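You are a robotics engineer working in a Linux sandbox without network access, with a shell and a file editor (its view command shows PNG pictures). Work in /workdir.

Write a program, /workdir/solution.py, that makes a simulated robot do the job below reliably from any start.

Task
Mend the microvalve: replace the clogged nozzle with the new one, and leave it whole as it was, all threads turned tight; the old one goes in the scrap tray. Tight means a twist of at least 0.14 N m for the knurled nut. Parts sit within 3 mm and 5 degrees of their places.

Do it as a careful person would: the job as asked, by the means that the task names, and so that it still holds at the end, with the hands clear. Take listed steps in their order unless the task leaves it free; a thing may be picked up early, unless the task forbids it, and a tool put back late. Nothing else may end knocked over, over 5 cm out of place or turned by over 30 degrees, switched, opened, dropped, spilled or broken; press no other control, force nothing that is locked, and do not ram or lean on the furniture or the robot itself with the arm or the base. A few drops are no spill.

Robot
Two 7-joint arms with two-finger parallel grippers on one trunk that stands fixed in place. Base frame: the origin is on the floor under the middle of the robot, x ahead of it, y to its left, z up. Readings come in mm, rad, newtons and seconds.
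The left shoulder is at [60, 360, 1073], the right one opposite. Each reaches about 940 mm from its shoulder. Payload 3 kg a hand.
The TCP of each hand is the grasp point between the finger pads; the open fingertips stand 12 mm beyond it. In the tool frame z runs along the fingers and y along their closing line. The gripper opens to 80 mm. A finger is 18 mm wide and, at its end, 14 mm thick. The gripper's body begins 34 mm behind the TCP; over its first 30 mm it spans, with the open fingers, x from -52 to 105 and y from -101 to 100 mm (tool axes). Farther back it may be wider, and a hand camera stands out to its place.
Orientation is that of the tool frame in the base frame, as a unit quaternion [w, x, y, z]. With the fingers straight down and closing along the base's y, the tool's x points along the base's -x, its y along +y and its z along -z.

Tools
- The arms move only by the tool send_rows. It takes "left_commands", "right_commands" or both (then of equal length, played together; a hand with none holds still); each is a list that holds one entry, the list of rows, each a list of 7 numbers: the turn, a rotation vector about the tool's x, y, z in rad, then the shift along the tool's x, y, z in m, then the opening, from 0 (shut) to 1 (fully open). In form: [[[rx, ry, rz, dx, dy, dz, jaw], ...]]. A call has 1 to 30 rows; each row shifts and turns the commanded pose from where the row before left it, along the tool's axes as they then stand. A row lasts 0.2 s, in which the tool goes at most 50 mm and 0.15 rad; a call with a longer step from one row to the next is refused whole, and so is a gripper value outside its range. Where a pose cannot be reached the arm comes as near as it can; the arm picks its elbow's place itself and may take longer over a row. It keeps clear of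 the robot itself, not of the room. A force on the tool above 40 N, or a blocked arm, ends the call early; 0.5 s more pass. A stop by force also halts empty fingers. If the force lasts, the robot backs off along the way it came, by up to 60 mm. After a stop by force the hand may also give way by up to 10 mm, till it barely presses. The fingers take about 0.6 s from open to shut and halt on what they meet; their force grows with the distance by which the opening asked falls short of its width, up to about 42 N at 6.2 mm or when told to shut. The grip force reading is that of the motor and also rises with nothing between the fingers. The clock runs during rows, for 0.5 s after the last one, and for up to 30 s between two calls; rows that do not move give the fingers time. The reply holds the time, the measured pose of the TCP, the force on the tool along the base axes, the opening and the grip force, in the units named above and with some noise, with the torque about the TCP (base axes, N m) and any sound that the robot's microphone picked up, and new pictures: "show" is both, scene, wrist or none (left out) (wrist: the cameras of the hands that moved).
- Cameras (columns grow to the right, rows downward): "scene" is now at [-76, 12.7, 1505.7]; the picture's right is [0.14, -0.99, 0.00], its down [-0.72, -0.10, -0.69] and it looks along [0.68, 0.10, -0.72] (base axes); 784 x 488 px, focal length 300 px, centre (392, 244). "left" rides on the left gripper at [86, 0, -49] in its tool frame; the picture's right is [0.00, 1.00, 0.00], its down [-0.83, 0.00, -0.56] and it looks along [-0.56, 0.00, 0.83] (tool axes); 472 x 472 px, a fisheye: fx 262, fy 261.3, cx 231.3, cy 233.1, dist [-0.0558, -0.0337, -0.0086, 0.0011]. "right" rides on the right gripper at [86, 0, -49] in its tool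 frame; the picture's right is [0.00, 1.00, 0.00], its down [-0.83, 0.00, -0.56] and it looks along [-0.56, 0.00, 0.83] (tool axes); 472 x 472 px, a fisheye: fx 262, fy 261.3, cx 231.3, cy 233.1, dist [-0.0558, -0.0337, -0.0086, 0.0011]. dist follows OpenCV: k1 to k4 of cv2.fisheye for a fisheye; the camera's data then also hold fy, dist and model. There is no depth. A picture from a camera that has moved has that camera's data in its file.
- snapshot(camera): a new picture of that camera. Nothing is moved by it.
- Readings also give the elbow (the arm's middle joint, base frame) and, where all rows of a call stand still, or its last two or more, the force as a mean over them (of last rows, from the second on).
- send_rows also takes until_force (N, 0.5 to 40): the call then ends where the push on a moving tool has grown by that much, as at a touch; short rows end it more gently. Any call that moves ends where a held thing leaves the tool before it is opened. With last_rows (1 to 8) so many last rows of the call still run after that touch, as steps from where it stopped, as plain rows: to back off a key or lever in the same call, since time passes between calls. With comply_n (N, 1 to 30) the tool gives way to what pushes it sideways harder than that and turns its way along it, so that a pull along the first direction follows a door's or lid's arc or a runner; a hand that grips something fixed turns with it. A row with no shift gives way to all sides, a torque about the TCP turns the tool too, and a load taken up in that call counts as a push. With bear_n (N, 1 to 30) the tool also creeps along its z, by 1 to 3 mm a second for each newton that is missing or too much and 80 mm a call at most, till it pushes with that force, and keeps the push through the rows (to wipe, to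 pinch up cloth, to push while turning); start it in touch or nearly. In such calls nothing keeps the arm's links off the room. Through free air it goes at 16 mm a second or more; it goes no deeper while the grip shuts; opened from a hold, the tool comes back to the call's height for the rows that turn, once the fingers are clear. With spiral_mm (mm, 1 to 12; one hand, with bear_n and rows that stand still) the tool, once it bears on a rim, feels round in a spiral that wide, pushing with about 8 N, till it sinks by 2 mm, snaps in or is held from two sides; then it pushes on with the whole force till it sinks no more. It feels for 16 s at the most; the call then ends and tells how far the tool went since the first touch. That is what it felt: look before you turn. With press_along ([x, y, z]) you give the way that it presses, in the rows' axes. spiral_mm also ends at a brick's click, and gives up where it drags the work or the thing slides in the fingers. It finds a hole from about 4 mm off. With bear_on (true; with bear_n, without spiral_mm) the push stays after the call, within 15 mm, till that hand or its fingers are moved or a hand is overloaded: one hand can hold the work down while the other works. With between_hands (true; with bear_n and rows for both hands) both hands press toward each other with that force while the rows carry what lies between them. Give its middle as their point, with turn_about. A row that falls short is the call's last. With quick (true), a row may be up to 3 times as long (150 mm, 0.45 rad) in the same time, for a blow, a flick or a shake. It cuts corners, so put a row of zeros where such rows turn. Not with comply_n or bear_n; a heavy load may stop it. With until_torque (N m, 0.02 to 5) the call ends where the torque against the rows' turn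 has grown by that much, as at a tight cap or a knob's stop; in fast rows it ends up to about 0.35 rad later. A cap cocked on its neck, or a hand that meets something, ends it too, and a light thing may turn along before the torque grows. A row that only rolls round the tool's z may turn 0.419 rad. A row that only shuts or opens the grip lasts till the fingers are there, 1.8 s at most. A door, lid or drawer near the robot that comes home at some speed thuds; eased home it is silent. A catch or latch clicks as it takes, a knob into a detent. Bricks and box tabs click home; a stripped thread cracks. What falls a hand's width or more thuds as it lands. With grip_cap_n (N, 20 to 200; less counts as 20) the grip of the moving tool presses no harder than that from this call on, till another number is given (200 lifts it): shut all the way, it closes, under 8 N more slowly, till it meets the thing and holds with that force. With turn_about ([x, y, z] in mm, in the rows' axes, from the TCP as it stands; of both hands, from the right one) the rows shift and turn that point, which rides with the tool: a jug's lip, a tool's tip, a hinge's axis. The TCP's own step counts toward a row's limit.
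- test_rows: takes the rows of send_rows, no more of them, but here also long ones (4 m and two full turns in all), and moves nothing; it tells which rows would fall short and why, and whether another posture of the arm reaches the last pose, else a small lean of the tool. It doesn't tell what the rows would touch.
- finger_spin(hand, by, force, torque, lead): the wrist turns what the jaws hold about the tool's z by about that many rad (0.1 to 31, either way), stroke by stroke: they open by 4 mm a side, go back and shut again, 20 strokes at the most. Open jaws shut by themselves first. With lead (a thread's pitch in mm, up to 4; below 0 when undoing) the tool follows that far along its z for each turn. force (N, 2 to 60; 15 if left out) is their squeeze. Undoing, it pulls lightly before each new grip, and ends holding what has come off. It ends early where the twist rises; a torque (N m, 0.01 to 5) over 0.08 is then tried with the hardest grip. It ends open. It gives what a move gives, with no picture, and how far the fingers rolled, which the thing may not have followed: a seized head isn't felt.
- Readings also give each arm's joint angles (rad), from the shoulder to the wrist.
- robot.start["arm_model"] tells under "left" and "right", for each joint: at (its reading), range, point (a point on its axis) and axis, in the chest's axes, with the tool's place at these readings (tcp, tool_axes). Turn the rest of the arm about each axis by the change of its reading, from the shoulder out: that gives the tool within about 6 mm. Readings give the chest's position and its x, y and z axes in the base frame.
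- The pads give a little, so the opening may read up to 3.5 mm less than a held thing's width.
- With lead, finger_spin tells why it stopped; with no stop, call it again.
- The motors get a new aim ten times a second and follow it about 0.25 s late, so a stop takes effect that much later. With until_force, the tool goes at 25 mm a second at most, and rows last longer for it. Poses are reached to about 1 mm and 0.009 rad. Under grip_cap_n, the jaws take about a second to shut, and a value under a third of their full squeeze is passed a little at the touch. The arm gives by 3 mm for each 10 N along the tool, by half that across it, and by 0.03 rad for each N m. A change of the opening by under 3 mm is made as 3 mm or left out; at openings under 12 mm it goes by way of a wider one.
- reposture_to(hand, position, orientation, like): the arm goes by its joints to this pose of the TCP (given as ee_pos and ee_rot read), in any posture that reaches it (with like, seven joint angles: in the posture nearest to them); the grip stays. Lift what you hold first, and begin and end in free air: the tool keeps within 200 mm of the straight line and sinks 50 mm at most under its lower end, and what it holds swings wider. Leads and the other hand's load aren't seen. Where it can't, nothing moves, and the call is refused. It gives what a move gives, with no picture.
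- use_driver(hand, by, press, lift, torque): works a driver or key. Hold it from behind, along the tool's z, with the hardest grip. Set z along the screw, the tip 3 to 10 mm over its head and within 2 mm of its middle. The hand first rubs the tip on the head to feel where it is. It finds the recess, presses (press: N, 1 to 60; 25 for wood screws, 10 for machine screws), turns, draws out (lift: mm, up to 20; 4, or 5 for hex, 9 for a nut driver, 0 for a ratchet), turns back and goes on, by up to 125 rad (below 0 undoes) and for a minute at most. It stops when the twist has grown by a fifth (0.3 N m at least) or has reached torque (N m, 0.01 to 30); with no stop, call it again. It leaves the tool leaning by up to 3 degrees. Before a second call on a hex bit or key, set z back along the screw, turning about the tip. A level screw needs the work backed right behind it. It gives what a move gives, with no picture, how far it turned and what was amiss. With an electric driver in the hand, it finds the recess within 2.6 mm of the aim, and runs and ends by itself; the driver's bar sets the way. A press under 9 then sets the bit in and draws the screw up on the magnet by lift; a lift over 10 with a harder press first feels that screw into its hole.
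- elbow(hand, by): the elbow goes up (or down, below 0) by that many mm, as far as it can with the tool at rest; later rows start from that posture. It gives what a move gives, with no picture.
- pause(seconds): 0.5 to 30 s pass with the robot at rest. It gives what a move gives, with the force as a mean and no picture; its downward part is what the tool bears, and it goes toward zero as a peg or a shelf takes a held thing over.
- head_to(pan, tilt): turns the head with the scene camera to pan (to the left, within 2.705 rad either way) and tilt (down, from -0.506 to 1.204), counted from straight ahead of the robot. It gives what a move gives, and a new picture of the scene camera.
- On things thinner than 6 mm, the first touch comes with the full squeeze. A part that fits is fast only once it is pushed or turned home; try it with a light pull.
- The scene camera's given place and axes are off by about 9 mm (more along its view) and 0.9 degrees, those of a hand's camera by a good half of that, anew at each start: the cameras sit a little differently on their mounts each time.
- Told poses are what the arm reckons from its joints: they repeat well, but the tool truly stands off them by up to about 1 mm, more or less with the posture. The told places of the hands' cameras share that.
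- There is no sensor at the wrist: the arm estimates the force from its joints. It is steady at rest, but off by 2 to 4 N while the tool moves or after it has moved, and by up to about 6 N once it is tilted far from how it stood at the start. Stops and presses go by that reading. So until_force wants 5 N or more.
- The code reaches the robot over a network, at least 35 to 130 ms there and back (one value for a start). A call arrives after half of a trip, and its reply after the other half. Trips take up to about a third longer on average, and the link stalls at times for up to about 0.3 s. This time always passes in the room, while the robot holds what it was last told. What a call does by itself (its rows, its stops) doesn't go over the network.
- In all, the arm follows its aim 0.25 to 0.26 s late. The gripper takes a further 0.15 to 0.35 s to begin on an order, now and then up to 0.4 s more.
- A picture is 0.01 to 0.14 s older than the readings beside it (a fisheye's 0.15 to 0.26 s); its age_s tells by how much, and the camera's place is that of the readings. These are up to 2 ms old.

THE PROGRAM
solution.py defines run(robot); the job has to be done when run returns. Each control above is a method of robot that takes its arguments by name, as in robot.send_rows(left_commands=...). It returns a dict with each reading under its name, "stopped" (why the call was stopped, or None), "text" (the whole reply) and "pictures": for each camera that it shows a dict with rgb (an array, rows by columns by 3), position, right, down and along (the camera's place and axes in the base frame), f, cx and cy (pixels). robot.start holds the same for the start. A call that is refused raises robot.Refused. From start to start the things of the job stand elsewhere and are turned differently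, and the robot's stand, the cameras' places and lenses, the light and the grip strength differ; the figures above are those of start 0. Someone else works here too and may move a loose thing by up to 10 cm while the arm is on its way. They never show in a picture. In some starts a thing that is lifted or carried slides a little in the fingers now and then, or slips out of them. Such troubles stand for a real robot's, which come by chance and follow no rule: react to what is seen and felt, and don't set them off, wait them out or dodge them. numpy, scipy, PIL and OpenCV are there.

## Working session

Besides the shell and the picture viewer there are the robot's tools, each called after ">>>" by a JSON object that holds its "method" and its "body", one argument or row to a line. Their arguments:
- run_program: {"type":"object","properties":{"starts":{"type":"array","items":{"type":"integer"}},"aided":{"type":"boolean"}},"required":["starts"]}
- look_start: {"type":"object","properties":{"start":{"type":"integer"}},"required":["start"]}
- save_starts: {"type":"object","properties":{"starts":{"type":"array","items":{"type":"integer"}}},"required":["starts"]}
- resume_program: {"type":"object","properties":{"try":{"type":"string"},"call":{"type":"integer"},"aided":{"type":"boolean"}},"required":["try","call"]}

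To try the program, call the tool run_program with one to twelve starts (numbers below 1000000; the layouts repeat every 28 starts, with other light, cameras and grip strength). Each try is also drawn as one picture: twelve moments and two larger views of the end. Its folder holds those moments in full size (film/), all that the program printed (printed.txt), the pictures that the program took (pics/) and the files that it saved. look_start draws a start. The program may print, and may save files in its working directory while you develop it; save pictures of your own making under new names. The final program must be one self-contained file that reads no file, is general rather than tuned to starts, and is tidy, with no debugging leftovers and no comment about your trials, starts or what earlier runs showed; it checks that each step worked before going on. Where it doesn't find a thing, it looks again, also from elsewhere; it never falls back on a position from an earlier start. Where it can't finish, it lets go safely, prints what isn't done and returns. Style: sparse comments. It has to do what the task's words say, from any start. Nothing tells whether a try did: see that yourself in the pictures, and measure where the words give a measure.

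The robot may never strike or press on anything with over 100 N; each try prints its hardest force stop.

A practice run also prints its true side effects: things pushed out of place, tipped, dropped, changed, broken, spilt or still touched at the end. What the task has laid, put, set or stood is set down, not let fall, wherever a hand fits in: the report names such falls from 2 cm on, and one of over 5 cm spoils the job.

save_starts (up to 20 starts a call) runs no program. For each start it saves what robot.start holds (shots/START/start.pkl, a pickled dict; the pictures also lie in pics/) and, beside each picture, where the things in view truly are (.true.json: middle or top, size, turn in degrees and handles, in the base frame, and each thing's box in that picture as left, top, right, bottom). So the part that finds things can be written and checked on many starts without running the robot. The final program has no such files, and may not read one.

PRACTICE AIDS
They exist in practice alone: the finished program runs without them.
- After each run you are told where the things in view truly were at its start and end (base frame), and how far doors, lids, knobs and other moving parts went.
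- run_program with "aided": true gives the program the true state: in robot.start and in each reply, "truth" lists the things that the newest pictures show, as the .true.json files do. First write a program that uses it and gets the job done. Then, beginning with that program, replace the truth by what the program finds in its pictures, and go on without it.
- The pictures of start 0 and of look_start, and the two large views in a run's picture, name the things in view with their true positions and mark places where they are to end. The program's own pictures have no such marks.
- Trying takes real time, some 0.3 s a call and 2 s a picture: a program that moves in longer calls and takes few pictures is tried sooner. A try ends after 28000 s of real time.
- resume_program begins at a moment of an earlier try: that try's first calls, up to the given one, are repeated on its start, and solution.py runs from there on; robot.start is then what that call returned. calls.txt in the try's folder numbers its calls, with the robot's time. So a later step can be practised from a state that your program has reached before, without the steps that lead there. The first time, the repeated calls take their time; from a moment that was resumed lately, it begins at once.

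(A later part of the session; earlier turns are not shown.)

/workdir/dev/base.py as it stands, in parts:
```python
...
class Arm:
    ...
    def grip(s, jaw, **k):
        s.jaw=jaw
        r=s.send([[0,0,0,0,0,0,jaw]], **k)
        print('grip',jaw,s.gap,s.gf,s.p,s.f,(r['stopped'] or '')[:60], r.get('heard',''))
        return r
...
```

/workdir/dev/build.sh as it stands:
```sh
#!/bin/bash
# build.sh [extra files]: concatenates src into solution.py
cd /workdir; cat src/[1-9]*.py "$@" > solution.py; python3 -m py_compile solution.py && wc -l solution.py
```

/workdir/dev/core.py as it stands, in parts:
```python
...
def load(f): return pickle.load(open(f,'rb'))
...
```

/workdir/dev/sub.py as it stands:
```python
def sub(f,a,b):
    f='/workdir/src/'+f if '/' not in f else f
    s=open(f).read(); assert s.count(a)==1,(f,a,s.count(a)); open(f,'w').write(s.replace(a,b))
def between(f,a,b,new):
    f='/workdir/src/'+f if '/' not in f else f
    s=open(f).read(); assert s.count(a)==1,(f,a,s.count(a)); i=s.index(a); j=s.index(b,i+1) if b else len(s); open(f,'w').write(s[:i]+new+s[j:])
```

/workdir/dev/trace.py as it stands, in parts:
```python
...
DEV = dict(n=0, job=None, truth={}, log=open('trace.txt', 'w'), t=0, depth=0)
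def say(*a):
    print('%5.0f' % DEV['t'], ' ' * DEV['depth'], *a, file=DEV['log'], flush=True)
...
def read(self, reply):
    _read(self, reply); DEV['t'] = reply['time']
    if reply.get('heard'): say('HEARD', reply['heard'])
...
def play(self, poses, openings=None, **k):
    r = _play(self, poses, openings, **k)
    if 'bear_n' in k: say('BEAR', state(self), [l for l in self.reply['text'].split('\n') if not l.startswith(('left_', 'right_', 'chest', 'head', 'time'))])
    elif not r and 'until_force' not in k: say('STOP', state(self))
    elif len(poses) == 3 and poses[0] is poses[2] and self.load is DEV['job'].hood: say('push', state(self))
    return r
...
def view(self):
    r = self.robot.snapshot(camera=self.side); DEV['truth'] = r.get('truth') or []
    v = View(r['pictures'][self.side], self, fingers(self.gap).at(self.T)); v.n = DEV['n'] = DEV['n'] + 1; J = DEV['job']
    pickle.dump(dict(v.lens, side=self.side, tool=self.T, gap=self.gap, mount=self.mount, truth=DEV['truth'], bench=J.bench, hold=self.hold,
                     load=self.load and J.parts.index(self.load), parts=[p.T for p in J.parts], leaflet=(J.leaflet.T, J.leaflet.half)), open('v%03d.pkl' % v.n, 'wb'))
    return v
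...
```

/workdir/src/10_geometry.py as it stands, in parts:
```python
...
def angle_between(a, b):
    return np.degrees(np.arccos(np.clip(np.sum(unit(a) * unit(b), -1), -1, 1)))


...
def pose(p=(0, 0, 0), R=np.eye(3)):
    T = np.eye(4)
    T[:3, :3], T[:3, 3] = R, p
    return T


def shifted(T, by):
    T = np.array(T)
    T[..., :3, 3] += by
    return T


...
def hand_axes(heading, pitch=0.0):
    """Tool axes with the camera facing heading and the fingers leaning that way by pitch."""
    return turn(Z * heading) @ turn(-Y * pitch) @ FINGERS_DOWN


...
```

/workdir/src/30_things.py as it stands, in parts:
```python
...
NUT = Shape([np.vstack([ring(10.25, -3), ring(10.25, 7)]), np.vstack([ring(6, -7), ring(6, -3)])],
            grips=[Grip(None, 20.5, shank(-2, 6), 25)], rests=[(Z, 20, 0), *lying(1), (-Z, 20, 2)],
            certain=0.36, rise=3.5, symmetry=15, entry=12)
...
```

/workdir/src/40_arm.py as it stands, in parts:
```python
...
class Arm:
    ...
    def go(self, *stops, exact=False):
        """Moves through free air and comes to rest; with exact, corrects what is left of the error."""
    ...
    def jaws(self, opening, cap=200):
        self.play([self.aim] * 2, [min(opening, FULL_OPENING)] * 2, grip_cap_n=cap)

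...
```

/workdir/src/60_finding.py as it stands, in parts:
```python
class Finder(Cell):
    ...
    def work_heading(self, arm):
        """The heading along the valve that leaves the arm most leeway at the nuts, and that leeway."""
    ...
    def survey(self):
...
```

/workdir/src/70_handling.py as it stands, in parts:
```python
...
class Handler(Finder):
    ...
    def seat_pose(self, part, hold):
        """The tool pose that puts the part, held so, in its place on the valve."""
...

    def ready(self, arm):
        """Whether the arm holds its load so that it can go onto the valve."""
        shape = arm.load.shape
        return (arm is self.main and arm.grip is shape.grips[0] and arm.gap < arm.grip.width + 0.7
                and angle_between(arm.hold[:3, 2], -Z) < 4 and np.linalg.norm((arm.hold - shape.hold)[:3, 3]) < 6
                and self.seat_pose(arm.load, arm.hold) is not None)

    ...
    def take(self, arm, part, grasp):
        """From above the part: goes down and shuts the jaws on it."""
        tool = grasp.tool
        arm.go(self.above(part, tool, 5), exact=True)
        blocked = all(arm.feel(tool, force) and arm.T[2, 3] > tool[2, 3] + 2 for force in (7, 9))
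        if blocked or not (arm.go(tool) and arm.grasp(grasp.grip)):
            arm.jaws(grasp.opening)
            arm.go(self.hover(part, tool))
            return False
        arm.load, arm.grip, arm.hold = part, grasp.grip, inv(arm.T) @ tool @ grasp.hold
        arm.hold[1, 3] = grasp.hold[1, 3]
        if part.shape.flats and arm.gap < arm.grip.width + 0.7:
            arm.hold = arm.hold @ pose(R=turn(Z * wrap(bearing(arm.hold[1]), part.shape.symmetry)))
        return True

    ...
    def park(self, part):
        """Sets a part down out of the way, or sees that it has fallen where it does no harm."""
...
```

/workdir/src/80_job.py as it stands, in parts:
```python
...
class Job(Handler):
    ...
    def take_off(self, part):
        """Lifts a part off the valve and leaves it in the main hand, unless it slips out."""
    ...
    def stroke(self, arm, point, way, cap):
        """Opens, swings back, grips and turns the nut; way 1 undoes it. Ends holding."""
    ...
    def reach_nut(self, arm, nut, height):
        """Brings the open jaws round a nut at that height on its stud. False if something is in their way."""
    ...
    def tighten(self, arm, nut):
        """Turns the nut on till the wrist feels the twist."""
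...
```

```bash
cd /workdir && cat > t.py <<'E'
exec(open('dev/sub.py').read())
sub('70_handling.py','if part.shape.flats and arm.gap < arm.grip.width + 0.7:','if part.shape.flats and self.square_on(arm):')
sub('70_handling.py','''    def ready(self, arm):''','''    def square_on(self, arm):
        """Whether the jaws are flat on the faces by which the load is fitted."""
        return arm.grip is arm.load.shape.grips[0] and arm.gap < arm.grip.width + 0.7

    def ready(self, arm):''')
sub('70_handling.py','''(arm is self.main and arm.grip is shape.grips[0] and arm.gap < arm.grip.width + 0.7
                and angle_between(arm.hold[:3, 2], -Z) < 4 and np.linalg.norm((arm.hold - shape.hold)[:3, 3]) < 6
                and self.seat_pose(arm.load, arm.hold) is not None)''','''(arm is self.main and self.square_on(arm) and angle_between(arm.hold[:3, 2], -Z) < 4
                and np.linalg.norm((arm.hold - shape.hold)[:3, 3]) < 6 and self.seat_pose(arm.load, arm.hold) is not None)''')
E
python3 t.py; grep -h "grasp grip" runs/02[45]_*/trace.txt | sed 's/.*grasp \(grip[0-9]*\) -> \([A-Za-z]*\).*gap\([0-9.]*\).*/\1 \2 \3/' | sort | uniq -c | tr '\n' ';'; dev/build.sh dev/trace.py
```

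```text
      1 grip12 True 10.4;      1 grip12 True 10.5;      1 grip12 True 10.6;      1 grip12 True 10.7;      2 grip12 True 10.8;     11 grip17 True 16.2;     25 grip17 True 16.3;     19 grip17 True 16.4;      1 grip17 True 16.5;      1 grip17 True 17.6;      1 grip17 True 18.0;      1 grip17 True 18.1;      1 grip17 True 18.3;      1 grip17 True 18.8;      1 grip17 True 19.8;      1 grip17 True 20.0;      2 grip17 True 20.1;      6 grip20 True 19.7;      8 grip20 True 19.8;      2 grip20 True 19.9;      1 grip20 True 20.0;      4 grip20 True 20.1;      2 grip20 True 20.2;      3 grip20 True 20.3;      4 grip20 True 20.4;      6 grip20 True 20.5;      2 grip20 True 20.6;      1 grip20 True 20.7;      9 grip24 True 23.4;     16 grip24 True 23.5;     12 grip24 True 23.6;      7 grip24 True 23.7;      6 grip34 True 33.4;      5 grip34 True 33.5;     10 grip34 True 33.6;      8 grip34 True 33.7;      8 grip34 True 33.8;      6 grip34 True 33.9;1807 solution.py
```

>>> {"method": "run_program", "body": {
  "starts": [105,97,103,106,107,108,109,110,111,113,114,104],
  "aided": true
}}

```text
start 105: the program ran to its end; ended at 791 s after 431 calls; force stops 0; side effects: none; picture: runs/026_start105/film.png
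truly, at the start (base frame, mm): nozzle middle [679.0, 73.0, 730.0], turned -119.0 degrees; nozzle hood middle [766.0, 45.0, 802.0], turned -45.0 degrees; scrap top [830.0, -150.0, 724.0], turned -29.0 degrees
truly, at the end (base frame, mm): nozzle middle [653.0, 3.0, 728.0], turned -15.0 degrees; heater plate middle [498.0, 45.0, 724.0], turned -60.0 degrees; nozzle hood middle [639.0, -97.0, 744.0], turned -60.0 degrees; knurled nut middle [581.0, -11.0, 727.0], turned 52.0 degrees; knurled nut middle [588.0, 28.0, 727.0], turned 88.0 degrees; clogged nozzle middle [810.0, -139.0, 738.0], turned -135.0 degrees; scrap top [830.0, -150.0, 724.0], turned -29.0 degrees
Stopped: the new nozzle does not go into its place. Not done: seat the new nozzle, put the heater plate back, screw a nut on tight, screw a nut on tight, snap the hood on, check the scrap tray
real 515 s, 58 pictures

start 97: the program ran to its end; ended at 979 s after 413 calls; force stops 0; side effects: none; picture: runs/026_start97/film.png
truly, at the start (base frame, mm): nozzle middle [731.0, -88.0, 734.0], turned 126.0 degrees; nozzle hood middle [660.0, 9.0, 802.0], turned -45.0 degrees; scrap top [609.0, -156.0, 724.0], turned -30.0 degrees; leaflet middle [796.0, 195.0, 853.0], turned -45.0 degrees; scrap tray middle [609.0, -156.0, 731.0], turned -30.0 degrees
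truly, at the end (base frame, mm): nozzle hood middle [660.0, 9.0, 802.0], turned -45.0 degrees; clogged nozzle middle [610.0, -157.0, 738.0], turned -60.0 degrees; scrap top [609.0, -156.0, 724.0], turned -30.0 degrees
truly, parts that move: door lever turns from 0 (shut) to 40 (open) degrees: -0 at the start, -0 to -0 on the way, -0 at the end
real 675 s, 43 pictures

start 103: the program ran to its end; ended at 804 s after 334 calls; force stops 0; side effects: none; picture: runs/026_start103/film.png
truly, at the start (base frame, mm): nozzle middle [740.0, 71.0, 734.0], turned 55.0 degrees; nozzle hood middle [660.0, 9.0, 802.0], turned -45.0 degrees; scrap top [691.0, -154.0, 724.0], turned 110.0 degrees; scrap tray middle [691.0, -154.0, 731.0], turned 110.0 degrees; leaflet middle [893.0, 127.0, 853.0], turned -50.0 degrees
truly, at the end (base frame, mm): nozzle middle [660.0, 9.0, 800.0], turned 75.0 degrees; nozzle hood middle [660.0, 9.0, 802.0], turned -45.0 degrees; clogged nozzle middle [692.0, -155.0, 738.0], turned -60.0 degrees; scrap top [691.0, -154.0, 724.0], turned 110.0 degrees
truly, parts that move: door lever turns from 0 (shut) to 40 (open) degrees: -0 at the start, -0 to -0 on the way, -0 at the end
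real 582 s, 30 pictures

start 106: the program ran to its end; ended at 824 s after 346 calls; force stops 0; side effects: none; picture: runs/026_start106/film.png
truly, at the start (base frame, mm): nozzle middle [608.0, -40.0, 734.0], turned 6.0 degrees; nozzle hood middle [523.0, 40.0, 802.0], turned -90.0 degrees; scrap top [435.0, -155.0, 724.0], turned -124.0 degrees; scrap tray middle [435.0, -155.0, 731.0], turned -124.0 degrees; leaflet middle [769.0, -2.0, 853.0], turned -91.0 degrees
truly, at the end (base frame, mm): nozzle middle [523.0, 40.0, 800.0], turned -30.0 degrees; nozzle hood middle [523.0, 40.0, 802.0], turned -90.0 degrees; clogged nozzle middle [436.0, -154.0, 738.0], turned -105.0 degrees; scrap top [435.0, -155.0, 724.0], turned -124.0 degrees
real 576 s, 31 pictures

start 107: the program ran to its end; ended at 846 s after 342 calls; force stops 0; side effects: none; picture: runs/026_start107/film.png
truly, at the start (base frame, mm): nozzle middle [799.0, 54.0, 734.0], turned -45.0 degrees; nozzle hood middle [624.0, 45.0, 802.0], turned -45.0 degrees; scrap top [548.0, -108.0, 724.0], turned -47.0 degrees; scrap tray middle [548.0, -108.0, 731.0], turned -47.0 degrees; leaflet middle [882.0, 217.0, 853.0], turned -57.0 degrees
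truly, at the end (base frame, mm): nozzle middle [625.0, 45.0, 800.0], turned 14.0 degrees; nozzle hood middle [624.0, 45.0, 802.0], turned -45.0 degrees; clogged nozzle middle [549.0, -110.0, 738.0], turned -60.0 degrees; scrap top [548.0, -108.0, 724.0], turned -47.0 degrees; door lever middle [573.0, 801.0, 1021.0], turned to -0.0 degrees (shut 0.0, open 40.0)
truly, parts that move: door lever turns from 0 (shut) to 40 (open) degrees: -0 at the start, -0 to -0 on the way, -0 at the end
real 616 s, 30 pictures

start 108: the program ran to its end; ended at 807 s after 322 calls; force stops 0; side effects: none; picture: runs/026_start108/film.png
truly, at the start (base frame, mm): nozzle middle [645.0, 29.0, 734.0], turned -106.0 degrees; nozzle hood middle [523.0, 40.0, 802.0], turned -90.0 degrees; scrap top [392.0, -115.0, 724.0], turned -29.0 degrees; scrap tray middle [392.0, -115.0, 731.0], turned -29.0 degrees; leaflet middle [798.0, 88.0, 853.0], turned -90.0 degrees
truly, at the end (base frame, mm): nozzle middle [523.0, 40.0, 800.0], turned -90.0 degrees; nozzle hood middle [523.0, 40.0, 802.0], turned -90.0 degrees; clogged nozzle middle [392.0, -116.0, 738.0], turned -90.0 degrees; scrap top [392.0, -115.0, 724.0], turned -29.0 degrees
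real 580 s, 27 pictures

start 109: the program ran to its end; ended at 880 s after 327 calls; force stops 0; side effects: none; picture: runs/026_start109/film.png
truly, at the start (base frame, mm): nozzle middle [558.0, -23.0, 734.0], turned -75.0 degrees; nozzle hood middle [589.0, 80.0, 802.0], turned -45.0 degrees; scrap top [634.0, -91.0, 724.0], turned 41.0 degrees; leaflet middle [780.0, 230.0, 853.0], turned -36.0 degrees; scrap tray middle [634.0, -91.0, 731.0], turned 41.0 degrees
truly, at the end (base frame, mm): nozzle hood middle [589.0, 80.0, 802.0], turned -45.0 degrees; clogged nozzle middle [636.0, -93.0, 738.0], turned -60.0 degrees; scrap top [634.0, -91.0, 724.0], turned 41.0 degrees
real 633 s, 27 pictures

start 110: the program ran to its end; ended at 1449 s after 494 calls; force stops 0; side effects: none; picture: runs/026_start110/film.png
truly, at the start (base frame, mm): nozzle middle [667.0, 114.0, 742.0], turned 29.0 degrees; nozzle hood middle [695.0, 45.0, 802.0], turned -45.0 degrees; scrap top [598.0, -37.0, 724.0], turned -39.0 degrees; scrap tray middle [598.0, -37.0, 731.0], turned -39.0 degrees; leaflet middle [864.0, 248.0, 853.0], turned -65.0 degrees
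truly, at the end (base frame, mm): nozzle middle [695.0, 45.0, 800.0], turned 75.0 degrees; nozzle hood middle [695.0, 45.0, 802.0], turned -45.0 degrees; clogged nozzle middle [599.0, -37.0, 738.0], turned -45.0 degrees; scrap top [598.0, -37.0, 724.0], turned -39.0 degrees
real 1057 s, 31 pictures

start 111: the program ran to its end; ended at 902 s after 379 calls; force stops 0; side effects: none; picture: runs/026_start111/film.png
truly, at the start (base frame, mm): nozzle middle [863.0, -112.0, 734.0], turned 50.0 degrees; nozzle hood middle [660.0, 80.0, 802.0], turned -45.0 degrees; scrap top [688.0, -80.0, 724.0], turned 102.0 degrees; leaflet middle [881.0, 245.0, 853.0], turned -41.0 degrees; scrap tray middle [688.0, -80.0, 731.0], turned 102.0 degrees
truly, at the end (base frame, mm): nozzle hood middle [660.0, 80.0, 802.0], turned -44.0 degrees; clogged nozzle middle [689.0, -81.0, 738.0], turned -60.0 degrees; scrap top [688.0, -80.0, 724.0], turned 102.0 degrees
real 614 s, 39 pictures

start 113: the program ran to its end; ended at 828 s after 354 calls; force stops 0; side effects: none; picture: runs/026_start113/film.png
truly, at the start (base frame, mm): nozzle middle [580.0, -13.0, 728.0], turned 165.0 degrees; nozzle hood middle [660.0, 9.0, 802.0], turned -45.0 degrees; scrap top [656.0, -159.0, 724.0], turned 111.0 degrees; leaflet middle [736.0, 216.0, 853.0], turned -45.0 degrees; scrap tray middle [656.0, -159.0, 731.0], turned 111.0 degrees
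truly, at the end (base frame, mm): nozzle middle [660.0, 9.0, 800.0], turned -104.0 degrees; nozzle hood middle [660.0, 9.0, 802.0], turned -45.0 degrees; clogged nozzle middle [658.0, -160.0, 738.0], turned -60.0 degrees; scrap top [656.0, -159.0, 724.0], turned 111.0 degrees
truly, parts that move: door lever turns from 0 (shut) to 40 (open) degrees: -0 at the start, -0 to -0 on the way, -0 at the end
real 578 s, 34 pictures

start 114: the program ran to its end; ended at 918 s after 388 calls; force stops 0; side effects: none; picture: runs/026_start114/film.png
truly, at the start (base frame, mm): nozzle middle [671.0, 99.0, 728.0], turned -103.0 degrees; nozzle hood middle [624.0, 45.0, 802.0], turned -45.0 degrees; scrap top [593.0, -126.0, 724.0], turned -8.0 degrees; scrap tray middle [593.0, -126.0, 731.0], turned -8.0 degrees; leaflet middle [830.0, 124.0, 853.0], turned -47.0 degrees
truly, at the end (base frame, mm): nozzle middle [624.0, 45.0, 800.0], turned 135.0 degrees; nozzle hood middle [624.0, 45.0, 802.0], turned -45.0 degrees; clogged nozzle middle [594.0, -126.0, 738.0], turned -60.0 degrees; scrap top [593.0, -126.0, 724.0], turned -8.0 degrees
real 654 s, 40 pictures

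start 104: the program ran to its end; ended at 858 s after 360 calls; force stops 0; side effects: none; picture: runs/026_start104/film.png
truly, at the start (base frame, mm): nozzle middle [466.0, 121.0, 728.0], turned -165.0 degrees; nozzle hood middle [523.0, 40.0, 802.0], turned -90.0 degrees; scrap top [389.0, -117.0, 724.0], turned -69.0 degrees; leaflet middle [723.0, 2.0, 853.0], turned -97.0 degrees; scrap tray middle [389.0, -117.0, 731.0], turned -69.0 degrees
truly, at the end (base frame, mm): nozzle middle [523.0, 40.0, 800.0], turned 149.0 degrees; nozzle hood middle [523.0, 40.0, 802.0], turned -90.0 degrees; clogged nozzle middle [389.0, -116.0, 738.0], turned -90.0 degrees; scrap top [389.0, -117.0, 724.0], turned -69.0 degrees
real 601 s, 33 pictures
```

```bash
cd /workdir && grep -h " twist " runs/026_*/trace.txt | sed 's/.*-> \([A-Za-z]*\).*| /\1 /' | sed 's/[0-9.-]\+/#/g' | cut -c1-330 | sort | uniq -c; grep -E "twist|tighten|touch_top|> |seated" runs/026_start110/trace.txt | awk '$1>430' | cut -c1-420 | head -50
```

```text
     21 False fingers rolled: # / strokes: #
     22 True fingers rolled: # / strokes: # / stopped: the twist at the wrist rose to the torque asked for
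  431  confirm new nozzle v20 -> True <[ 0.9  0.  80.5] y0 t0@0> err[ 0.9 -0.1  0.2] dyaw0 truetilt0
  431  seated new nozzle -> True 
  431  > put_on heater plate
  431   choose_grasp -> (R,<[ 130.7 -188.6   14. ] h105 p-0> open38 grip24 hold[0.  0.  9.5]) 
  435   confirm heater plate v21 -> True <[ 130.6 -188.4    4.5] y-75 t0@10> err[0.9 0.9 0.2] dyaw0 truetilt0
  441   feel <[ 130.6 -188.4   14. ] h105 p-0> 7 -> False <[ 130.5 -187.6   13.9] h105 p0> gap38.3 f[-0.1 -1.6 -0.6]  
  443   grasp grip24 -> True <[ 130.5 -187.5   14.2] h105 p0> gap23.5 f[ 0.2 -1.5 -0.5]  
  449   check_hold R -> None v22 hold [ 1.4 -0.   9.5] tilt 0.1 err[ 0.2 -0.4 -0.9] dyaw-0 truetilt0
  449   > insert R
  456    feel <[-1.6  0.  87. ] h180 p-0> 6 -> True <[-1.2  0.5 89.8] h180 p-0> gap23.5 f[ 0.9 -1.9 -0.6] stopped in row 8 (right hand): the force on the to 
  458  confirm heater plate v23 -> True <[ 1.5  0.3 80.5] y0 t0@0> err[ 0.5 -0.3  0.2] dyaw0 truetilt0
  458  seated heater plate -> True 
  458  > put_on nut
  458   choose_grasp -> (R,<[-128.2 -167.7   15.5] h120 p0> open34 grip20 hold[0.  0.  8.5]) 
  463   confirm nut v24 -> True <[-129.5 -167.9    7. ] y-120 t0@45> err[ 1.1  0.9 -0.3] dyaw-11 truetilt0
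  467   feel <[-129.5 -167.9   15.5] h120 p0> 7 -> False <[-129.9 -167.4   15.4] h120 p0> gap35.4 f[ 0.4 -1.4  0.3]  
  470   grasp grip20 -> True <[-130.1 -167.4   15.5] h120 p-0> gap20.2 f[ 0.8 -1.6 -0.2]  
  475   check_hold R -> None v25 hold [0.7 0.  9.3] tilt 0.1 err[-1.2  0.9 -1. ] dyaw-11 truetilt0
  475   > insert R
  478    feel <[29.4  0.1 98.3] h180 p-0> 6 -> True <[ 29.2   0.3 112.1] h180 p0> gap20.2 f[ 0.5 -1.2 -0.4] stopped in row 4 (right hand): the force on the to 
  479    feel <[29.2  0.3 98.3] h180 p-0> 9 -> True <[ 28.9   0.5 110.9] h180 p0> gap20.2 f[ 0.8 -1.8 -1.1] stopped in row 3 (right hand): the force on the to 
  486    BEAR <[ 28.9  -0.2 106. ] h-180 p-0> gap19.8 f[ 0.8 -1.9  0.8] stopped in row 3 (right hand): it sank and bears a  ["right joints allow a turn about the tool's z of: [4.014, -2.094]", 'the right tool went since the first touch: [-0.1, 0.0, -0.4]', 'stopped in row 3 (right hand): it sank and bears again, or is held from two sides; the commanded pose is now the measured one']
  487    feel <[28.9 -0.2 98.3] h180 p-0> 6 -> True <[ 28.9  -0.2 106. ] h-180 p-0> gap19.8 f[ 0.4 -2.3  0.5] stopped in row 2 (right hand): the force on the to 
  487  > screw_on nut
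  491   stroke -> True <[ 30.3  -0.9 105.9] h128 p-0> gap20.7 f[-1.1 -3.6  0.7] tz-0.05
  495   stroke -> True <[ 30.4  -1.  105.4] h127 p0> gap20.0 f[-1.7 -3.4  0.2] tz0.03
  501   stroke -> True <[ 30.1  -0.2 105.8] h128 p-0> gap20.0 f[ 0.2 -0.5 -1.4] tz0.07
  505   stroke -> True <[ 30.1  -0.4 105.3] h128 p0> gap20.0 f[ 0.   0.2 -0.9] tz-0.09
  510   stroke -> True <[ 29.9  -0.1 104.2] h128 p-0> gap20.0 f[-0.6 -1.  -0.6] tz-0.14
  515   stroke -> True <[ 29.9  -0.  104. ] h128 p-0> gap20.0 f[ 0.7 -2.9 -0.4] tz0.00
  520   stroke -> True <[ 30.   -0.2 104.1] h128 p-0> gap20.2 f[ 0.9 -1.6 -1.9] tz0.03
  525   stroke -> True <[ 30.2  -0.6 103.3] h128 p0> gap20.5 f[ 0.8 -0.9 -1.2] tz0.03
  530   stroke -> True <[ 29.9  -0.3 103.8] h128 p0> gap20.7 f[-0.2 -0.6 -0.6] tz-0.05
  536   stroke -> True <[ 29.9  -0.4 103. ] h128 p0> gap20.9 f[ 1.1 -1.3 -0.9] tz-0.05
  540   stroke -> True <[ 29.9  -0.3 103. ] h128 p0> gap20.7 f[ 0.7 -2.1 -1.2] tz-0.01
  545   stroke -> True <[ 29.4   0.1 102.4] h128 p-0> gap20.5 f[ 0.4 -2.5  0. ] tz0.07
  550   stroke -> True <[ 30.   -0.6 102.6] h128 p-0> gap20.0 f[-0.4 -1.1  0.3] tz0.05
  555   stroke -> True <[ 30.1  -0.7 101.7] h128 p0> gap20.0 f[-1.5 -3.   0.6] tz-0.13
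  560   stroke -> True <[ 29.4  -0.  101.5] h128 p0> gap20.0 f[-1.3  0.1 -0.2] tz-0.03
  564   stroke -> True <[ 29.7  -0.2 101.7] h128 p0> gap20.0 f[ 0.3 -2.3 -1. ] tz-0.08
  569   stroke -> True <[ 29.5  -0.1 101.1] h128 p0> gap20.2 f[ 0.3 -1.6 -1. ] tz0.01
  574   stroke -> True <[ 29.5  -0.1 101. ] h128 p-0> gap20.5 f[ 0.2 -2.4  0.9] tz-0.07
  579   stroke -> True <[ 29.6  -0.  100.5] h128 p-0> gap20.7 f[ 0.5 -2.8  1. ] tz0.01
  583   stroke -> True <[ 29.6   0.1 100. ] h128 p-0> gap20.7 f[-0.8 -0.9  0.6] tz-0.06
  589   stroke -> True <[ 29.7  -0.  100.2] h128 p-0> gap20.0 f[ 1.7 -1.3 -0.4] tz-0.04
  594   stroke -> True <[ 29.9  -0.5 100. ] h128 p0> gap20.0 f[ 0.  -1.8 -1.1] tz-0.04
  616   twist 89.0 0.2 1.0 -> False <[ 30.1  -0.5 100.1] h129 p0> gap32.3 f[ 0.4 -2.3 -1. ] t[0.18, 0.19, 0.0] | fingers rolled: 1.553 / strokes: 3
  630   twist 89.0 0.2 1.0 -> False <[ 29.9  -0.1 100.1] h138 p-0> gap31.9 f[ 0.4 -2.  -1.1] t[0.25, 0.1, 0.0] | fingers rolled: 1.553 / strokes: 2
  652   twist 89.0 0.2 1.0 -> False <[29.8 -0.1 99.1] h138 p-0> gap31.7 f[ 0.6 -1.3 -0.7] t[0.25, -0.03, 0.0] | fingers rolled: 1.553 / strokes: 3
  652   tighten R nut -> False 
```

```bash
cd /workdir && grep -E "choose_|measure|STOP|grasp|> scrap|> put_on|NOTE" runs/026_start105/trace.txt | awk '$1>350' | sed 's/  */ /g' | cut -c1-190 | head -64
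```

```text
 355 grasp grip17 -> True <[ 0.1 0.1 80.7] h30 p0> gap16.3 f[0.6 0.3 0.2] 
 356 > scrap
 356 choose_placing -> None 
 356 choose_placing -> <[ 10.1 -109.9 14.8] h60 p-0> 
 366 choose_grasp -> (R,<[ 10.9 -109.2 14.5] h120 p-0> open31 grip17 hold[0. 0. 0.]) 
 423 measure clogged nozzle (v20,v21) [ 6.2 -107.3 11.6] -> (0.8,<[ 10.7 -109.5 14.5] y152 t0@152>) m0.77 err[-0.5 -0.1 0.2] dyaw1 truetilt0
 423 choose_grasp -> (R,<[ 10.7 -109.5 14.5] h122 p0> open31 grip17 hold[0. 0. 0.]) 
 448 grasp grip17 -> True <[ 10.9 -110.1 14.6] h119 p-0> gap16.3 f[-0.4 0.8 -1.4] 
 449 choose_placing -> <[185.1 -90.7 20.1] h90 p10> 
 459 measure scrap tray (v24,v25) [182.6 -94.9 8.8] -> (0.6,<[182.9 -91.5 11. ] y16 t0@16>) m0.62 err[-0.1 0.6 -0.3] dyaw-0 truetilt0
 459 choose_placing -> <[159.1 -98.4 19.4] h0 p5> 
 477 measure clogged nozzle (v27,v28) [157.5 -98.5 11.6] -> (0.6,<[160.4 -98.6 18.5] y158 t0@158>) m0.56 err[-1.1 0.5 0.2] dyaw8 truetilt0
 477 > put_on new nozzle
 500 measure new nozzle (v29,v30) [-86.9 -43.6 11.6] -> (0.8,<[-82. -41.7 9.8] y105 t90@15>) m0.84 err[-0.9 0.4 -0.5] dyaw-1 truetilt85
 500 choose_grasp -> (L,<[-88.7 -44.2 14.1] h-0 p-0> open33 grip17 hold[-7. -0. 4.3]) 
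 514 grasp grip17 -> True <[-89.1 -43.3 14.4] h-3 p-0> gap20.0 f[ 0.5 -1.3 0.6] 
 516 choose_placing -> <[ -48. -117.4 14.4] h105 p-0> 
 534 measure new nozzle (v32,v33) [ -49.2 -116.2 11.6] -> (0.9,<[ -53.4 -109.1 7.3] y99 t104@121>) m0.92 err[-0.4 0.6 0. ] dyaw16 truetilt103
 534 choose_grasp -> (L,<[ -50. -114.9 14.3] h-59 p-0> open34 grip17 hold[ 6.8 -0. 6.9]) 
 547 grasp grip17 -> True <[ -49.9 -115.1 14.4] h-59 p-0> gap18.4 f[ 0.4 -0.2 0.2] 
 548 choose_placing -> <[ -46.6 -115.8 14.7] h-60 p-0> 
 563 measure new nozzle (v35,v36) [ -49.9 -111. 11.6] -> (1.0,<[ -50.6 -109.2 7.2] y-145 t100@119>) m0.96 err[-0.6 0.5 -0.1] dyaw13 truetilt103
 563 choose_grasp -> (L,<[ -47.3 -115.2 14.1] h-61 p-0> open34 grip17 hold[ 6.9 -0. 6.9]) 
 574 grasp grip17 -> True <[ -46.5 -116.1 14.3] h-60 p-0> gap18.4 f[-0.2 -0.1 1.7] 
 576 choose_placing -> <[ -46.4 -116.2 14.6] h-60 p-0> 
 590 measure new nozzle (v38,v39) [ -50. -111.3 11.6] -> (1.0,<[ -50.6 -109.5 7.1] y-145 t101@119>) m0.95 err[-0.7 0.3 -0.2] dyaw13 truetilt103
 590 choose_grasp -> (L,<[ -47.3 -115.5 14.1] h-61 p-0> open34 grip17 hold[ 6.8 -0. 7. ]) 
 602 grasp grip17 -> True <[ -45.8 -116. 13.6] h-60 p0> gap18.2 f[ 0. 0.5 -0.3] 
 603 choose_placing -> <[ -46.4 -116.3 14. ] h-60 p-0> 
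 618 measure new nozzle (v41,v42) [ -50.2 -111.5 11.6] -> (1.0,<[ -51.1 -109.6 7.7] y-144 t100@120>) m0.95 err[-0.1 0.6 0.4] dyaw12 truetilt103
 618 choose_grasp -> (L,<[ -47.7 -115.6 14.8] h-60 p5> open34 grip17 hold[ 7.5 -0. 6.5]) 
 629 grasp grip17 -> True <[ -47.2 -116.1 14.8] h-59 p5> gap18.5 f[ 0.3 0. -0.6] 
 630 choose_placing -> <[ -45.9 -117. 14.5] h-60 p-0> 
 645 measure new nozzle (v44,v45) [ -48.7 -113.4 11.6] -> (1.0,<[ -49.9 -110.9 8.5] y-60 t90@120>) m0.97 err[-0.2 0.8 0.2] dyaw-30 truetilt90
 645 choose_grasp -> (L,<[ -46.3 -116.9 13.9] h-60 p-0> open34 grip17 hold[ 7. -0. 5.4]) 
 657 grasp grip17 -> True <[ -46.4 -117. 13.7] h-60 p0> gap18.4 f[-0.1 0.1 0.2] 
 658 choose_placing -> <[ -46.8 -115.5 13.7] h-60 p-0> 
 673 measure new nozzle (v47,v48) [ -49.2 -112. 11.6] -> (1.0,<[ -50.4 -109.5 8.5] y-60 t90@120>) m0.98 err[-0.6 0.2 0.2] dyaw30 truetilt90
 673 choose_grasp -> (L,<[ -47. -115.6 13.9] h-60 p-0> open34 grip17 hold[ 7. -0. 5.4]) 
 686 grasp grip17 -> True <[ -47. -115.8 13.9] h-60 p-0> gap18.4 f[-0.4 0.1 -0.1] 
 687 choose_placing -> <[ -46.6 -115.9 13.9] h-60 p-0> 
 701 measure new nozzle (v50,v51) [ -49.4 -111.9 11.6] -> (1.0,<[ -50.6 -109.5 8.5] y-60 t90@120>) m0.98 err[-0.7 0.3 0.2] dyaw-30 truetilt90
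 701 choose_grasp -> (L,<[ -47. -115.6 13.9] h-60 p-0> open34 grip17 hold[ 7. -0. 5.4]) 
 713 grasp grip17 -> True <[ -46.8 -116.6 14. ] h-60 p-0> gap18.4 f[-0.3 -1.5 -1. ] 
 714 choose_placing -> <[ -46.4 -116.3 14. ] h-60 p-0> 
 729 measure new nozzle (v53,v54) [ -49.8 -111.9 11.6] -> (1.0,<[ -51.1 -109.4 8.5] y-59 t90@121>) m0.98 err[0. 0.7 0.2] dyaw-30 truetilt90
 729 choose_grasp -> (L,<[ -47.5 -115.4 13.9] h-59 p-0> open34 grip17 hold[ 7. -0. 5.4]) 
 743 grasp grip17 -> True <[ -47.6 -115.8 14.5] h-60 p-0> gap18.4 f[0.7 1. 0.5] 
 744 choose_placing -> <[ -46.6 -116. 14.5] h-60 p-0> 
 759 measure new nozzle (v56,v57) [ -49.2 -112.5 11.6] -> (1.0,<[ -50.3 -110. 8.5] y-60 t90@120>) m0.98 err[-0.9 0.7 0.2] dyaw30 truetilt90
 759 choose_grasp -> (L,<[ -46.8 -116.1 13.9] h-60 p-0> open34 grip17 hold[ 7. -0. 5.4]) 
 772 grasp grip17 -> True <[ -46.3 -116.6 13.2] h-60 p-0> gap18.2 f[ 0.1 -0.2 -0.5] 
 773 choose_placing -> <[ -46.5 -116.1 13.2] h-60 p-0> 
```

```bash
cd /workdir && grep -E "twist|tighten|touch_top|^ *[0-9]+ +> |STOP|HEARD" runs/026_start110/trace.txt | awk '$1>600' | sed -e 's/  */ /g' -e 's/twist 89.0 0.2 1.0//' -e 's/stopped: the twist.*/TORQUE/' | cut -c1-140; for s in 97 103 106 107 108 109 111 113 114 104; do echo -n "$s: "; grep " twist " runs/026_start$s/trace.txt | sed 's/.*-> \(.\).*rolled: \([0-9.]*\).*strokes: \([0-9]*\).*/\1 \2 \3;/' | tr '\n' ' '; echo; done
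```

```text
 616  -> False <[ 30.1 -0.5 100.1] h129 p0> gap32.3 f[ 0.4 -2.3 -1. ] t[0.18, 0.19, 0.0] | fingers rolled: 1.553 / strokes: 3
 630  -> False <[ 29.9 -0.1 100.1] h138 p-0> gap31.9 f[ 0.4 -2. -1.1] t[0.25, 0.1, 0.0] | fingers rolled: 1.553 / strokes: 2
 652  -> False <[29.8 -0.1 99.1] h138 p-0> gap31.7 f[ 0.6 -1.3 -0.7] t[0.25, -0.03, 0.0] | fingers rolled: 1.553 / strokes: 3
 652 tighten R nut -> False 
 662 touch_top R [29.7 -0.2 99. ] 135.1 -> 818.7 
 708  -> False <[ 30.1 -1.1 100.3] h116 p0> gap32.3 f[-0.6 -1.5 0.1] t[0.22, 0.07, -0.16] | fingers rolled: 1.553 / strokes: 4
 730  -> False <[29.7 -0.1 98.8] h139 p-0> gap32.3 f[ 0.3 -2.4 -1.8] t[0.34, 0.07, 0.04] | fingers rolled: 1.553 / strokes: 3
 752  -> False <[ 29.7 -0. 100.3] h135 p-0> gap32.3 f[ 0. -1. -0.3] t[0.13, 0.04, 0.02] | fingers rolled: 1.553 / strokes: 3
 752 tighten R nut -> False 
 761 touch_top R [29.8 -0.1 99. ] 135.1 -> 818.4 
 797  -> False <[29.9 -0.2 99.7] h132 p0> gap33.4 f[ 0.2 -1.1 -0.4] t[0.16, 0.11, 0.0] | fingers rolled: 1.553 / strokes: 3
 828  -> False <[ 30.8 -0.9 101.9] h113 p-0> gap33.4 f[-0.4 -3.8 1.2] t[0.21, -0.05, 0.02] | fingers rolled: 1.553 / strokes: 4
 851  -> False <[29.4 -0.2 99.3] h139 p-0> gap33.0 f[ 0.7 -0.5 -1.5] t[0.05, 0.17, -0.02] | fingers rolled: 1.553 / strokes: 3
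 851 tighten R nut -> False 
 861 touch_top R [29.9 -0.1 99. ] 135.1 -> 818.6 
 866 > unscrew nut 0.0
 978 > put_on nut
 981 > insert R
 985 > screw_on nut
 1106  -> False <[ 29.5 -0.1 100. ] h138 p0> gap33.2 f[ 0.4 -1.2 -0.8] t[0.13, 0.18, -0.04] | fingers rolled: 1.553 / strokes: 2
 1129  -> False <[30.2 -0.5 99.6] h136 p0> gap33.2 f[ 1.2 -0.2 -0.5] t[0.05, 0.04, -0.02] | fingers rolled: 1.553 / strokes: 3
 1144  -> False <[ 29.9 -0.3 100.7] h138 p-0> gap33.4 f[ 0.6 0.1 -0.8] t[-0.03, 0.01, 0.03] | fingers rolled: 1.553 / strokes: 2
 1144 tighten R nut -> False 
 1154 touch_top R [29.7 -0.2 99. ] 135.1 -> 818.4 
 1192  -> False <[29.4 0.1 99.4] h133 p0> gap32.6 f[ 0. -2.3 0.3] t[0.25, 0.23, 0.08] | fingers rolled: 1.553 / strokes: 3
 1220  -> True <[ 29.7 -0.3 101.1] h155 p0> gap32.8 f[ 0.2 -1.1 -0.1] t[0.11, 0.17, -0.02] | fingers rolled: 1.082 / strokes: 4 / TORQUE
 1220 tighten R nut -> True 
 1230 touch_top R [30. -0. 99.] 135.1 -> 818.4 
 1230 > put_on nut
 1247 > insert R
 1253 > screw_on nut
 1381  -> True <[-30.5 0.1 99.9] h-151 p-0> gap33.0 f[ 0.9 -0.1 -0.7] t[0.04, 0.15, 0.05] | fingers rolled: 0.733 / strokes: 2 / TORQUE
 1381 tighten R nut -> True 
 1390 touch_top R [-30.1 -0.1 99. ] 135.1 -> 818.6 
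 1390 > snap_on_hood
 1390 > put_on hood
 1406 > insert R
 1413 > press R
 1422 HEARD snap
 1434 touch_top R [ -0. 0. 106.] 135.1 -> 825.6 
 1438 > clear_hands
97: T 0.209 2; F 1.553 2; F 1.553 2; T 0.035 2; 
103: T 0.035 2; T 0.035 2; 
106: T 0.209 2; T 0.035 2; 
107: T 0.035 2; F 1.553 3; T 0.384 2; 
108: T 1.082 3; T 0.192 2; 
109: F 1.553 3; F 1.553 3; T 0.925 2; F 1.553 3; F 1.553 2; T 0.384 2; 
111: F 1.553 3; T 0.035 2; T 1.082 3; 
113: T 0.017 2; T 1.082 3; 
114: T 0.384 2; T 0.209 2; 
104: T 0.035 2; T 0.209 2; 
```

```bash
cd /workdir && ls runs | tr '\n' ' ' | cut -c1-900; echo; grep -l -i -E "spin|twist" runs/0[01]*/printed.txt runs/0[01]*/trace.txt 2>/dev/null | head -20; ls dev
```

```text
002_start1 004_start24 005_start24 006_start24 008_start24 009_start24 010_start24 011_start24 012_start24 013_start24 014_start24 015_start24 016_start24 017_start13 018_start13 019_start13 020_start1 020_start2 020_start21 020_start4 021_start0 021_start10 021_start11 021_start12 021_start14 021_start2 021_start3 021_start5 021_start6 021_start7 021_start8 021_start9 022_start5 023_start14 023_start3 024_start1 024_start10 024_start11 024_start12 024_start14 024_start2 024_start20 024_start21 024_start4 024_start5 024_start6 024_start9 025_start0 025_start11 025_start13 025_start15 025_start16 025_start17 025_start18 025_start21 025_start3 025_start4 025_start7 025_start8 026_start103 026_start104 026_start105 026_start106 026_start107 026_start108 026_start109 026_start110 026_start111 026_start113 026_start114 026_start97 

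runs/006_start24/printed.txt
runs/019_start13/printed.txt
a1.py
a2.py
a3.py
a4.py
a5.py
base.py
build.sh
cal24.pkl
cam.py
core.py
lay.py
mont.py
nutfit.py
odd.sh
sub.py
trace.py
x1.py
x2.py
x3.py
x4.py
x5.py
```

```bash
cd /workdir && cut -c1-260 runs/006_start24/printed.txt | head -30; echo; cut -c1-260 runs/019_start13/printed.txt | head -40; grep -E "finger_spin|pause" runs/01[0-9]*/calls.txt | cut -c1-80 | head -20
```

```text
go  right [523.  10. 850.] -> [522.1   9.7 850.1] err [-0.9 -0.3  0.1] rot [ 0.08  0.24 -0.  ] f [ 0.3 -1.  -1.1] t [-0.12 -0.01  0.19] gap 32.0 0.1 stop None T 26.1
go  right [523.  10. 820.] -> [523.9  10.2 820. ] err [0.9 0.2 0. ] rot [0. 0. 0.] f [ 2.  -0.2 -0.1] t [-0.13  0.42  0.38] gap 32.0 0.0 stop None T 27.5
    nozzle [645.0, 29.0, 734.0] -106.0 0 [720.0, 749.0] {}
    heater plate [523.0, 40.0, 800.0] -90.0 0 [796.0, 805.0] {}
    nozzle hood [561.0, 220.0, 750.0] -90.0 0 [726.0, 774.0] {}
    knurled nut [523.0, 70.0, 812.0] -90.0 0 [805.0, 819.0] {}
    knurled nut [523.0, 10.0, 812.0] -90.0 0 [805.0, 819.0] {}
    clogged nozzle [523.0, 40.0, 800.0] -90.0 0 [786.0, 815.0] {}
grip 0.2 20.2 28.1 [522.2  10.2 819.8] [-0.6 -0.7  0.1] None
    nozzle [645.0, 29.0, 734.0] -106.0 0 [720.0, 749.0] {}
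    heater plate [523.0, 40.0, 800.0] -90.0 0 [796.0, 805.0] {}
    nozzle hood [561.0, 220.0, 750.0] -90.0 0 [726.0, 774.0] {}
    knurled nut [523.0, 70.0, 812.0] -90.0 0 [805.0, 819.0] {}
    knurled nut [523.0, 10.0, 812.0] -90.0 0 [805.0, 819.0] {}
    clogged nozzle [523.0, 40.0, 800.0] -90.0 0 [786.0, 815.0] {}
spin {'by': -6.28, 'force': 40, 'lead': -1.0} [522.4  10.3 826.5] yaw 86.67539697747789 gap 79.9 0.0 [-0.2  1.4  1.7] [-0.33 -0.03  0.06] T 100.8
   TEXT ['fingers rolled: -6.283', 'strokes: 5'] {'stopped': None, 'fingers rolled': -6.283, 'strokes': 5}
    knurled nut [523.0, 70.0, 812.0] -73.0 0 [805.0, 819.0] {}
    knurled nut [523.0, 10.0, 813.0] -92.0 0 [806.0, 820.0] {}
spin {'by': -6.28, 'force': 40, 'lead': -1.0} [522.6  10.5 828.2] yaw -93.32402792620849 gap 31.7 0.1 [-0.8 -1.1 -0.5] [ 0.02 -0.07  0.38] T 127.1
   TEXT ['fingers rolled: -6.283', 'strokes: 3'] {'stopped': None, 'fingers rolled': -6.283, 'strokes': 3}
    knurled nut [523.0, 70.0, 812.0] -73.0 0 [805.0, 819.0] {}
    knurled nut [523.0, 10.0, 814.0] -93.0 0 [807.0, 821.0] {}
spin {'by': -6.28, 'force': 40, 'lead': -1.0} [522.1  10.3 829.4] yaw -93.07903455705899 gap 31.7 0.1 [-0.6  0.4 -0.3] [-0.2  -0.02  0.23] T 160.9
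   TEXT ['fingers rolled: -6.283', 'strokes: 3'] {'stopped': None, 'fingers rolled': -6.283, 'strokes': 3}
    knurled nut [523.0, 70.0, 812.0] -73.0 0 [805.0, 819.0] {}
    knurled nut [523.0, 10.0, 815.0] -93.0 0 [808.0, 822.0] {}
spin {'by': -6.28, 'force': 40, 'lead': -1.0} [522.2  10.1 829.8] yaw -92.91684114618334 gap 31.7 0.0 [-0.4  0.3 -0.7] [-0.24 -0.04  0.15] T 194.8
   TEXT ['fingers rolled: -6.283', 'strokes: 3'] {'stopped': None, 'fingers rolled': -6.283, 'strokes': 3}
    knurled nut [523.0, 70.0, 812.0] -73.0 0 [805.0, 819.0] {}

start [639.0, 30.0, 812.0] -45.0 <[-29.6  -0.1 101. ] h-180 p0> gap30.8 f[-0.4  0.6  1.1]   nutT <[-30.  -0.  92.] y0 t0@0>
undo [639.0, 30.0, 812.0] 59.0 <[-30.    1.1 101. ] h-128 p-0> gap20.5 f[2.8 3.8 1.5]   nutT <[-30.    0.5  92. ] y0 t0@0>
undo [639.0, 30.0, 812.0] 163.0 <[-29.3   1.5 101.8] h-128 p0> gap20.4 f[ 4.3  2.9 -0.7]   nutT <[-29.6   1.   92. ] y0 t0@0>
undo [639.0, 30.0, 813.0] -94.0 <[-29.8   1.1 101.4] h-128 p0> gap20.2 f[0.5 1.6 3. ]   nutT <[-29.7   1.1  92. ] y0 t0@0>
undo [639.0, 30.0, 813.0] 9.0 <[-29.9   1.  101.9] h-128 p0> gap19.9 f[-2.3 -0.4  2.9]   nutT <[-29.8   1.   92. ] y0 t0@0>
undo [639.0, 30.0, 813.0] 113.0 <[-30.1   1.  102.1] h-128 p-0> gap19.9 f[-1.4 -0.7  0.9]   nutT <[-30.   1.  92.] y0 t0@0>
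undo [639.0, 30.0, 813.0] -142.0 <[-30.3   0.6 103.2] h-128 p0> gap20.0 f[-3.7  0.2  1.6]   nutT <[-30.1   0.8  92. ] y0 t0@0>
do up [639.0, 30.0, 813.0] 117.0 <[-30.2   1.  102.9] h128 p0> gap20.0 f[-1.5 -3.3  0.5]   nutT <[-30.2   0.9  92. ] y0 t0@0>
do up [639.0, 30.0, 813.0] 12.0 <[-29.8   0.4 101.5] h127 p0> gap20.0 f[-3.  -4.7  1.2]   nutT <[-30.    0.7  92. ] y0 t0@0>
do up [639.0, 30.0, 813.0] -93.0 <[-29.9   0.5 101.5] h128 p0> gap20.2 f[ 0.  -1.5  1.7]   nutT <[-29.9   0.6  92. ] y0 t0@0>
do up [639.0, 30.0, 812.0] 162.0 <[-30.1   0.7 101.4] h128 p0> gap20.3 f[ 0.5 -0.6 -0.3]   nutT <[-30.    0.6  92. ] y0 t0@0>
SPIN 7.5 s ['fingers rolled: 1.798', 'strokes: 2']
  after [639.0, 30.0, 812.0] 59.0 <[-29.7   0.9 100.7] h129 p0> gap32.8 f[-0.3 -0.7  1.4]   nutT <[-30.    0.6  92. ] y0 t0@0>
SPIN 7.8 s ['fingers rolled: 1.798', 'strokes: 2']
  after [639.0, 30.0, 812.0] -41.0 <[-30.    0.6 100.4] h129 p-0> gap32.8 f[-0.1 -0.3  0.5]   nutT <[-30.    0.6  92. ] y0 t0@0>
SPIN 12.9 s ['fingers rolled: 0.209', 'strokes: 2', 'stopped: the twist at the wrist rose to the torque asked for']
  after [639.0, 30.0, 812.0] -48.0 <[-29.9   0.9 101.4] h-147 p-0> gap33.1 f[-0.5 -0.2  1.5] the twist at the wrist rose to the torque asked fo  nutT <[-30.    0.6  92. ] y0 t0@0>
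SPIN 13.9 s ['fingers rolled: 0.314', 'strokes: 2', 'stopped: the twist at the wrist rose to the torque asked for']
  after [639.0, 30.0, 812.0] -49.0 <[-30.7   0.8 100.4] h-149 p0> gap33.1 f[0.4 0.  0.4] the twist at the wrist rose to the torque asked fo  nutT <[-30.    0.6  92. ] y0 t0@0>
cap30 [639.0, 30.0, 812.0] -54.0 <[-29.9   0.6 100.6] h128 p-0> gap20.2 f[-0.4 -1.7  1.4]   nutT <[-30.    0.6  92. ] y0 t0@0>
cap200 [639.0, 30.0, 812.0] -61.0 <[-29.9   0.4 100.4] h128 p-0> gap19.9 f[-0.7  1.1  1.2]   nutT <[-29.9   0.5  92. ] y0 t0@0>
runs/017_start13/calls.txt:3 5.8 s pause
runs/017_start13/calls.txt:4 6.9 s pause
runs/017_start13/calls.txt:5 8.0 s pause
runs/017_start13/calls.txt:6 9.1 s pause
runs/017_start13/calls.txt:7 10.2 s pause
runs/017_start13/calls.txt:8 11.3 s pause
runs/017_start13/calls.txt:10 14.3 s pause
runs/017_start13/calls.txt:11 15.4 s pause
runs/017_start13/calls.txt:12 16.5 s pause
runs/017_start13/calls.txt:13 17.6 s pause
runs/017_start13/calls.txt:14 18.7 s pause
runs/017_start13/calls.txt:15 19.8 s pause
runs/017_start13/calls.txt:17 22.8 s pause
runs/017_start13/calls.txt:18 23.9 s pause
runs/017_start13/calls.txt:19 25.0 s pause
runs/017_start13/calls.txt:20 26.1 s pause
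runs/017_start13/calls.txt:21 27.3 s pause
runs/017_start13/calls.txt:22 28.4 s pause
runs/017_start13/calls.txt:24 30.5 s pause
runs/017_start13/calls.txt:25 31.7 s pause
```

```bash
cd /workdir && cat > dev/x6.py <<'E'

def run(robot):
    J = Job(robot); J.survey(); J.take_off(J.hood); J.park(J.hood)
    A, nut = J.main, J.nuts[0]; J.reach_nut(A, nut, 0); mid = J.work_heading(A)[0]
    P = nut.middle + Z * NUT.hold[2, 3]
    def yaw():
        A.view(); c = [t for t in DEV['truth'] if t['name'] == 'knurled nut' and 'centre' in t]
        return min(c, key=lambda t: np.linalg.norm(nut.middle - t['centre']))['yaw'] if c else None
    def steps(name, a0, d, n, cap=200):
        A.jaws(28); A.go(pose(P, hand_axes(mid + a0))); A.jaws(0.0, cap); A.play([A.aim] * 4, grip_cap_n=cap)
        out = ['%s grip %.0f gap %.1f:' % (name, A.reply[A.side + '_gripper_force'], A.gap), '%s/%.2f' % (yaw(), A.torque[2])]
        for k in range(1, n + 1):
            A.play([pose(P, hand_axes(mid + a0 + d * k))] * 4, grip_cap_n=cap); out.append('%.0f/%.2f' % (yaw(), A.torque[2]))
        say('EXP', *out)
    steps('undo', -52, 2, 8); steps('undo', -52, 10, 6)
    steps('up', 52, -8, 13); steps('up', 52, -8, 13)
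    for _ in range(3):
        J.stroke(A, P, -1, 200); say('EXP stroke', yaw(), A.torque[2], A.sounds)
    J.tighten(A, nut); say('EXP spin', yaw(), A.sounds)
    steps('undo', -52, 2, 12); steps('up30', 52, -8, 10, 30)
    J.tighten(A, nut); say('EXP spin', yaw(), A.sounds)
    A.go(shifted(A.aim, Z * 40))
E
dev/build.sh dev/trace.py dev/x6.py
```

```text
1829 solution.py
```

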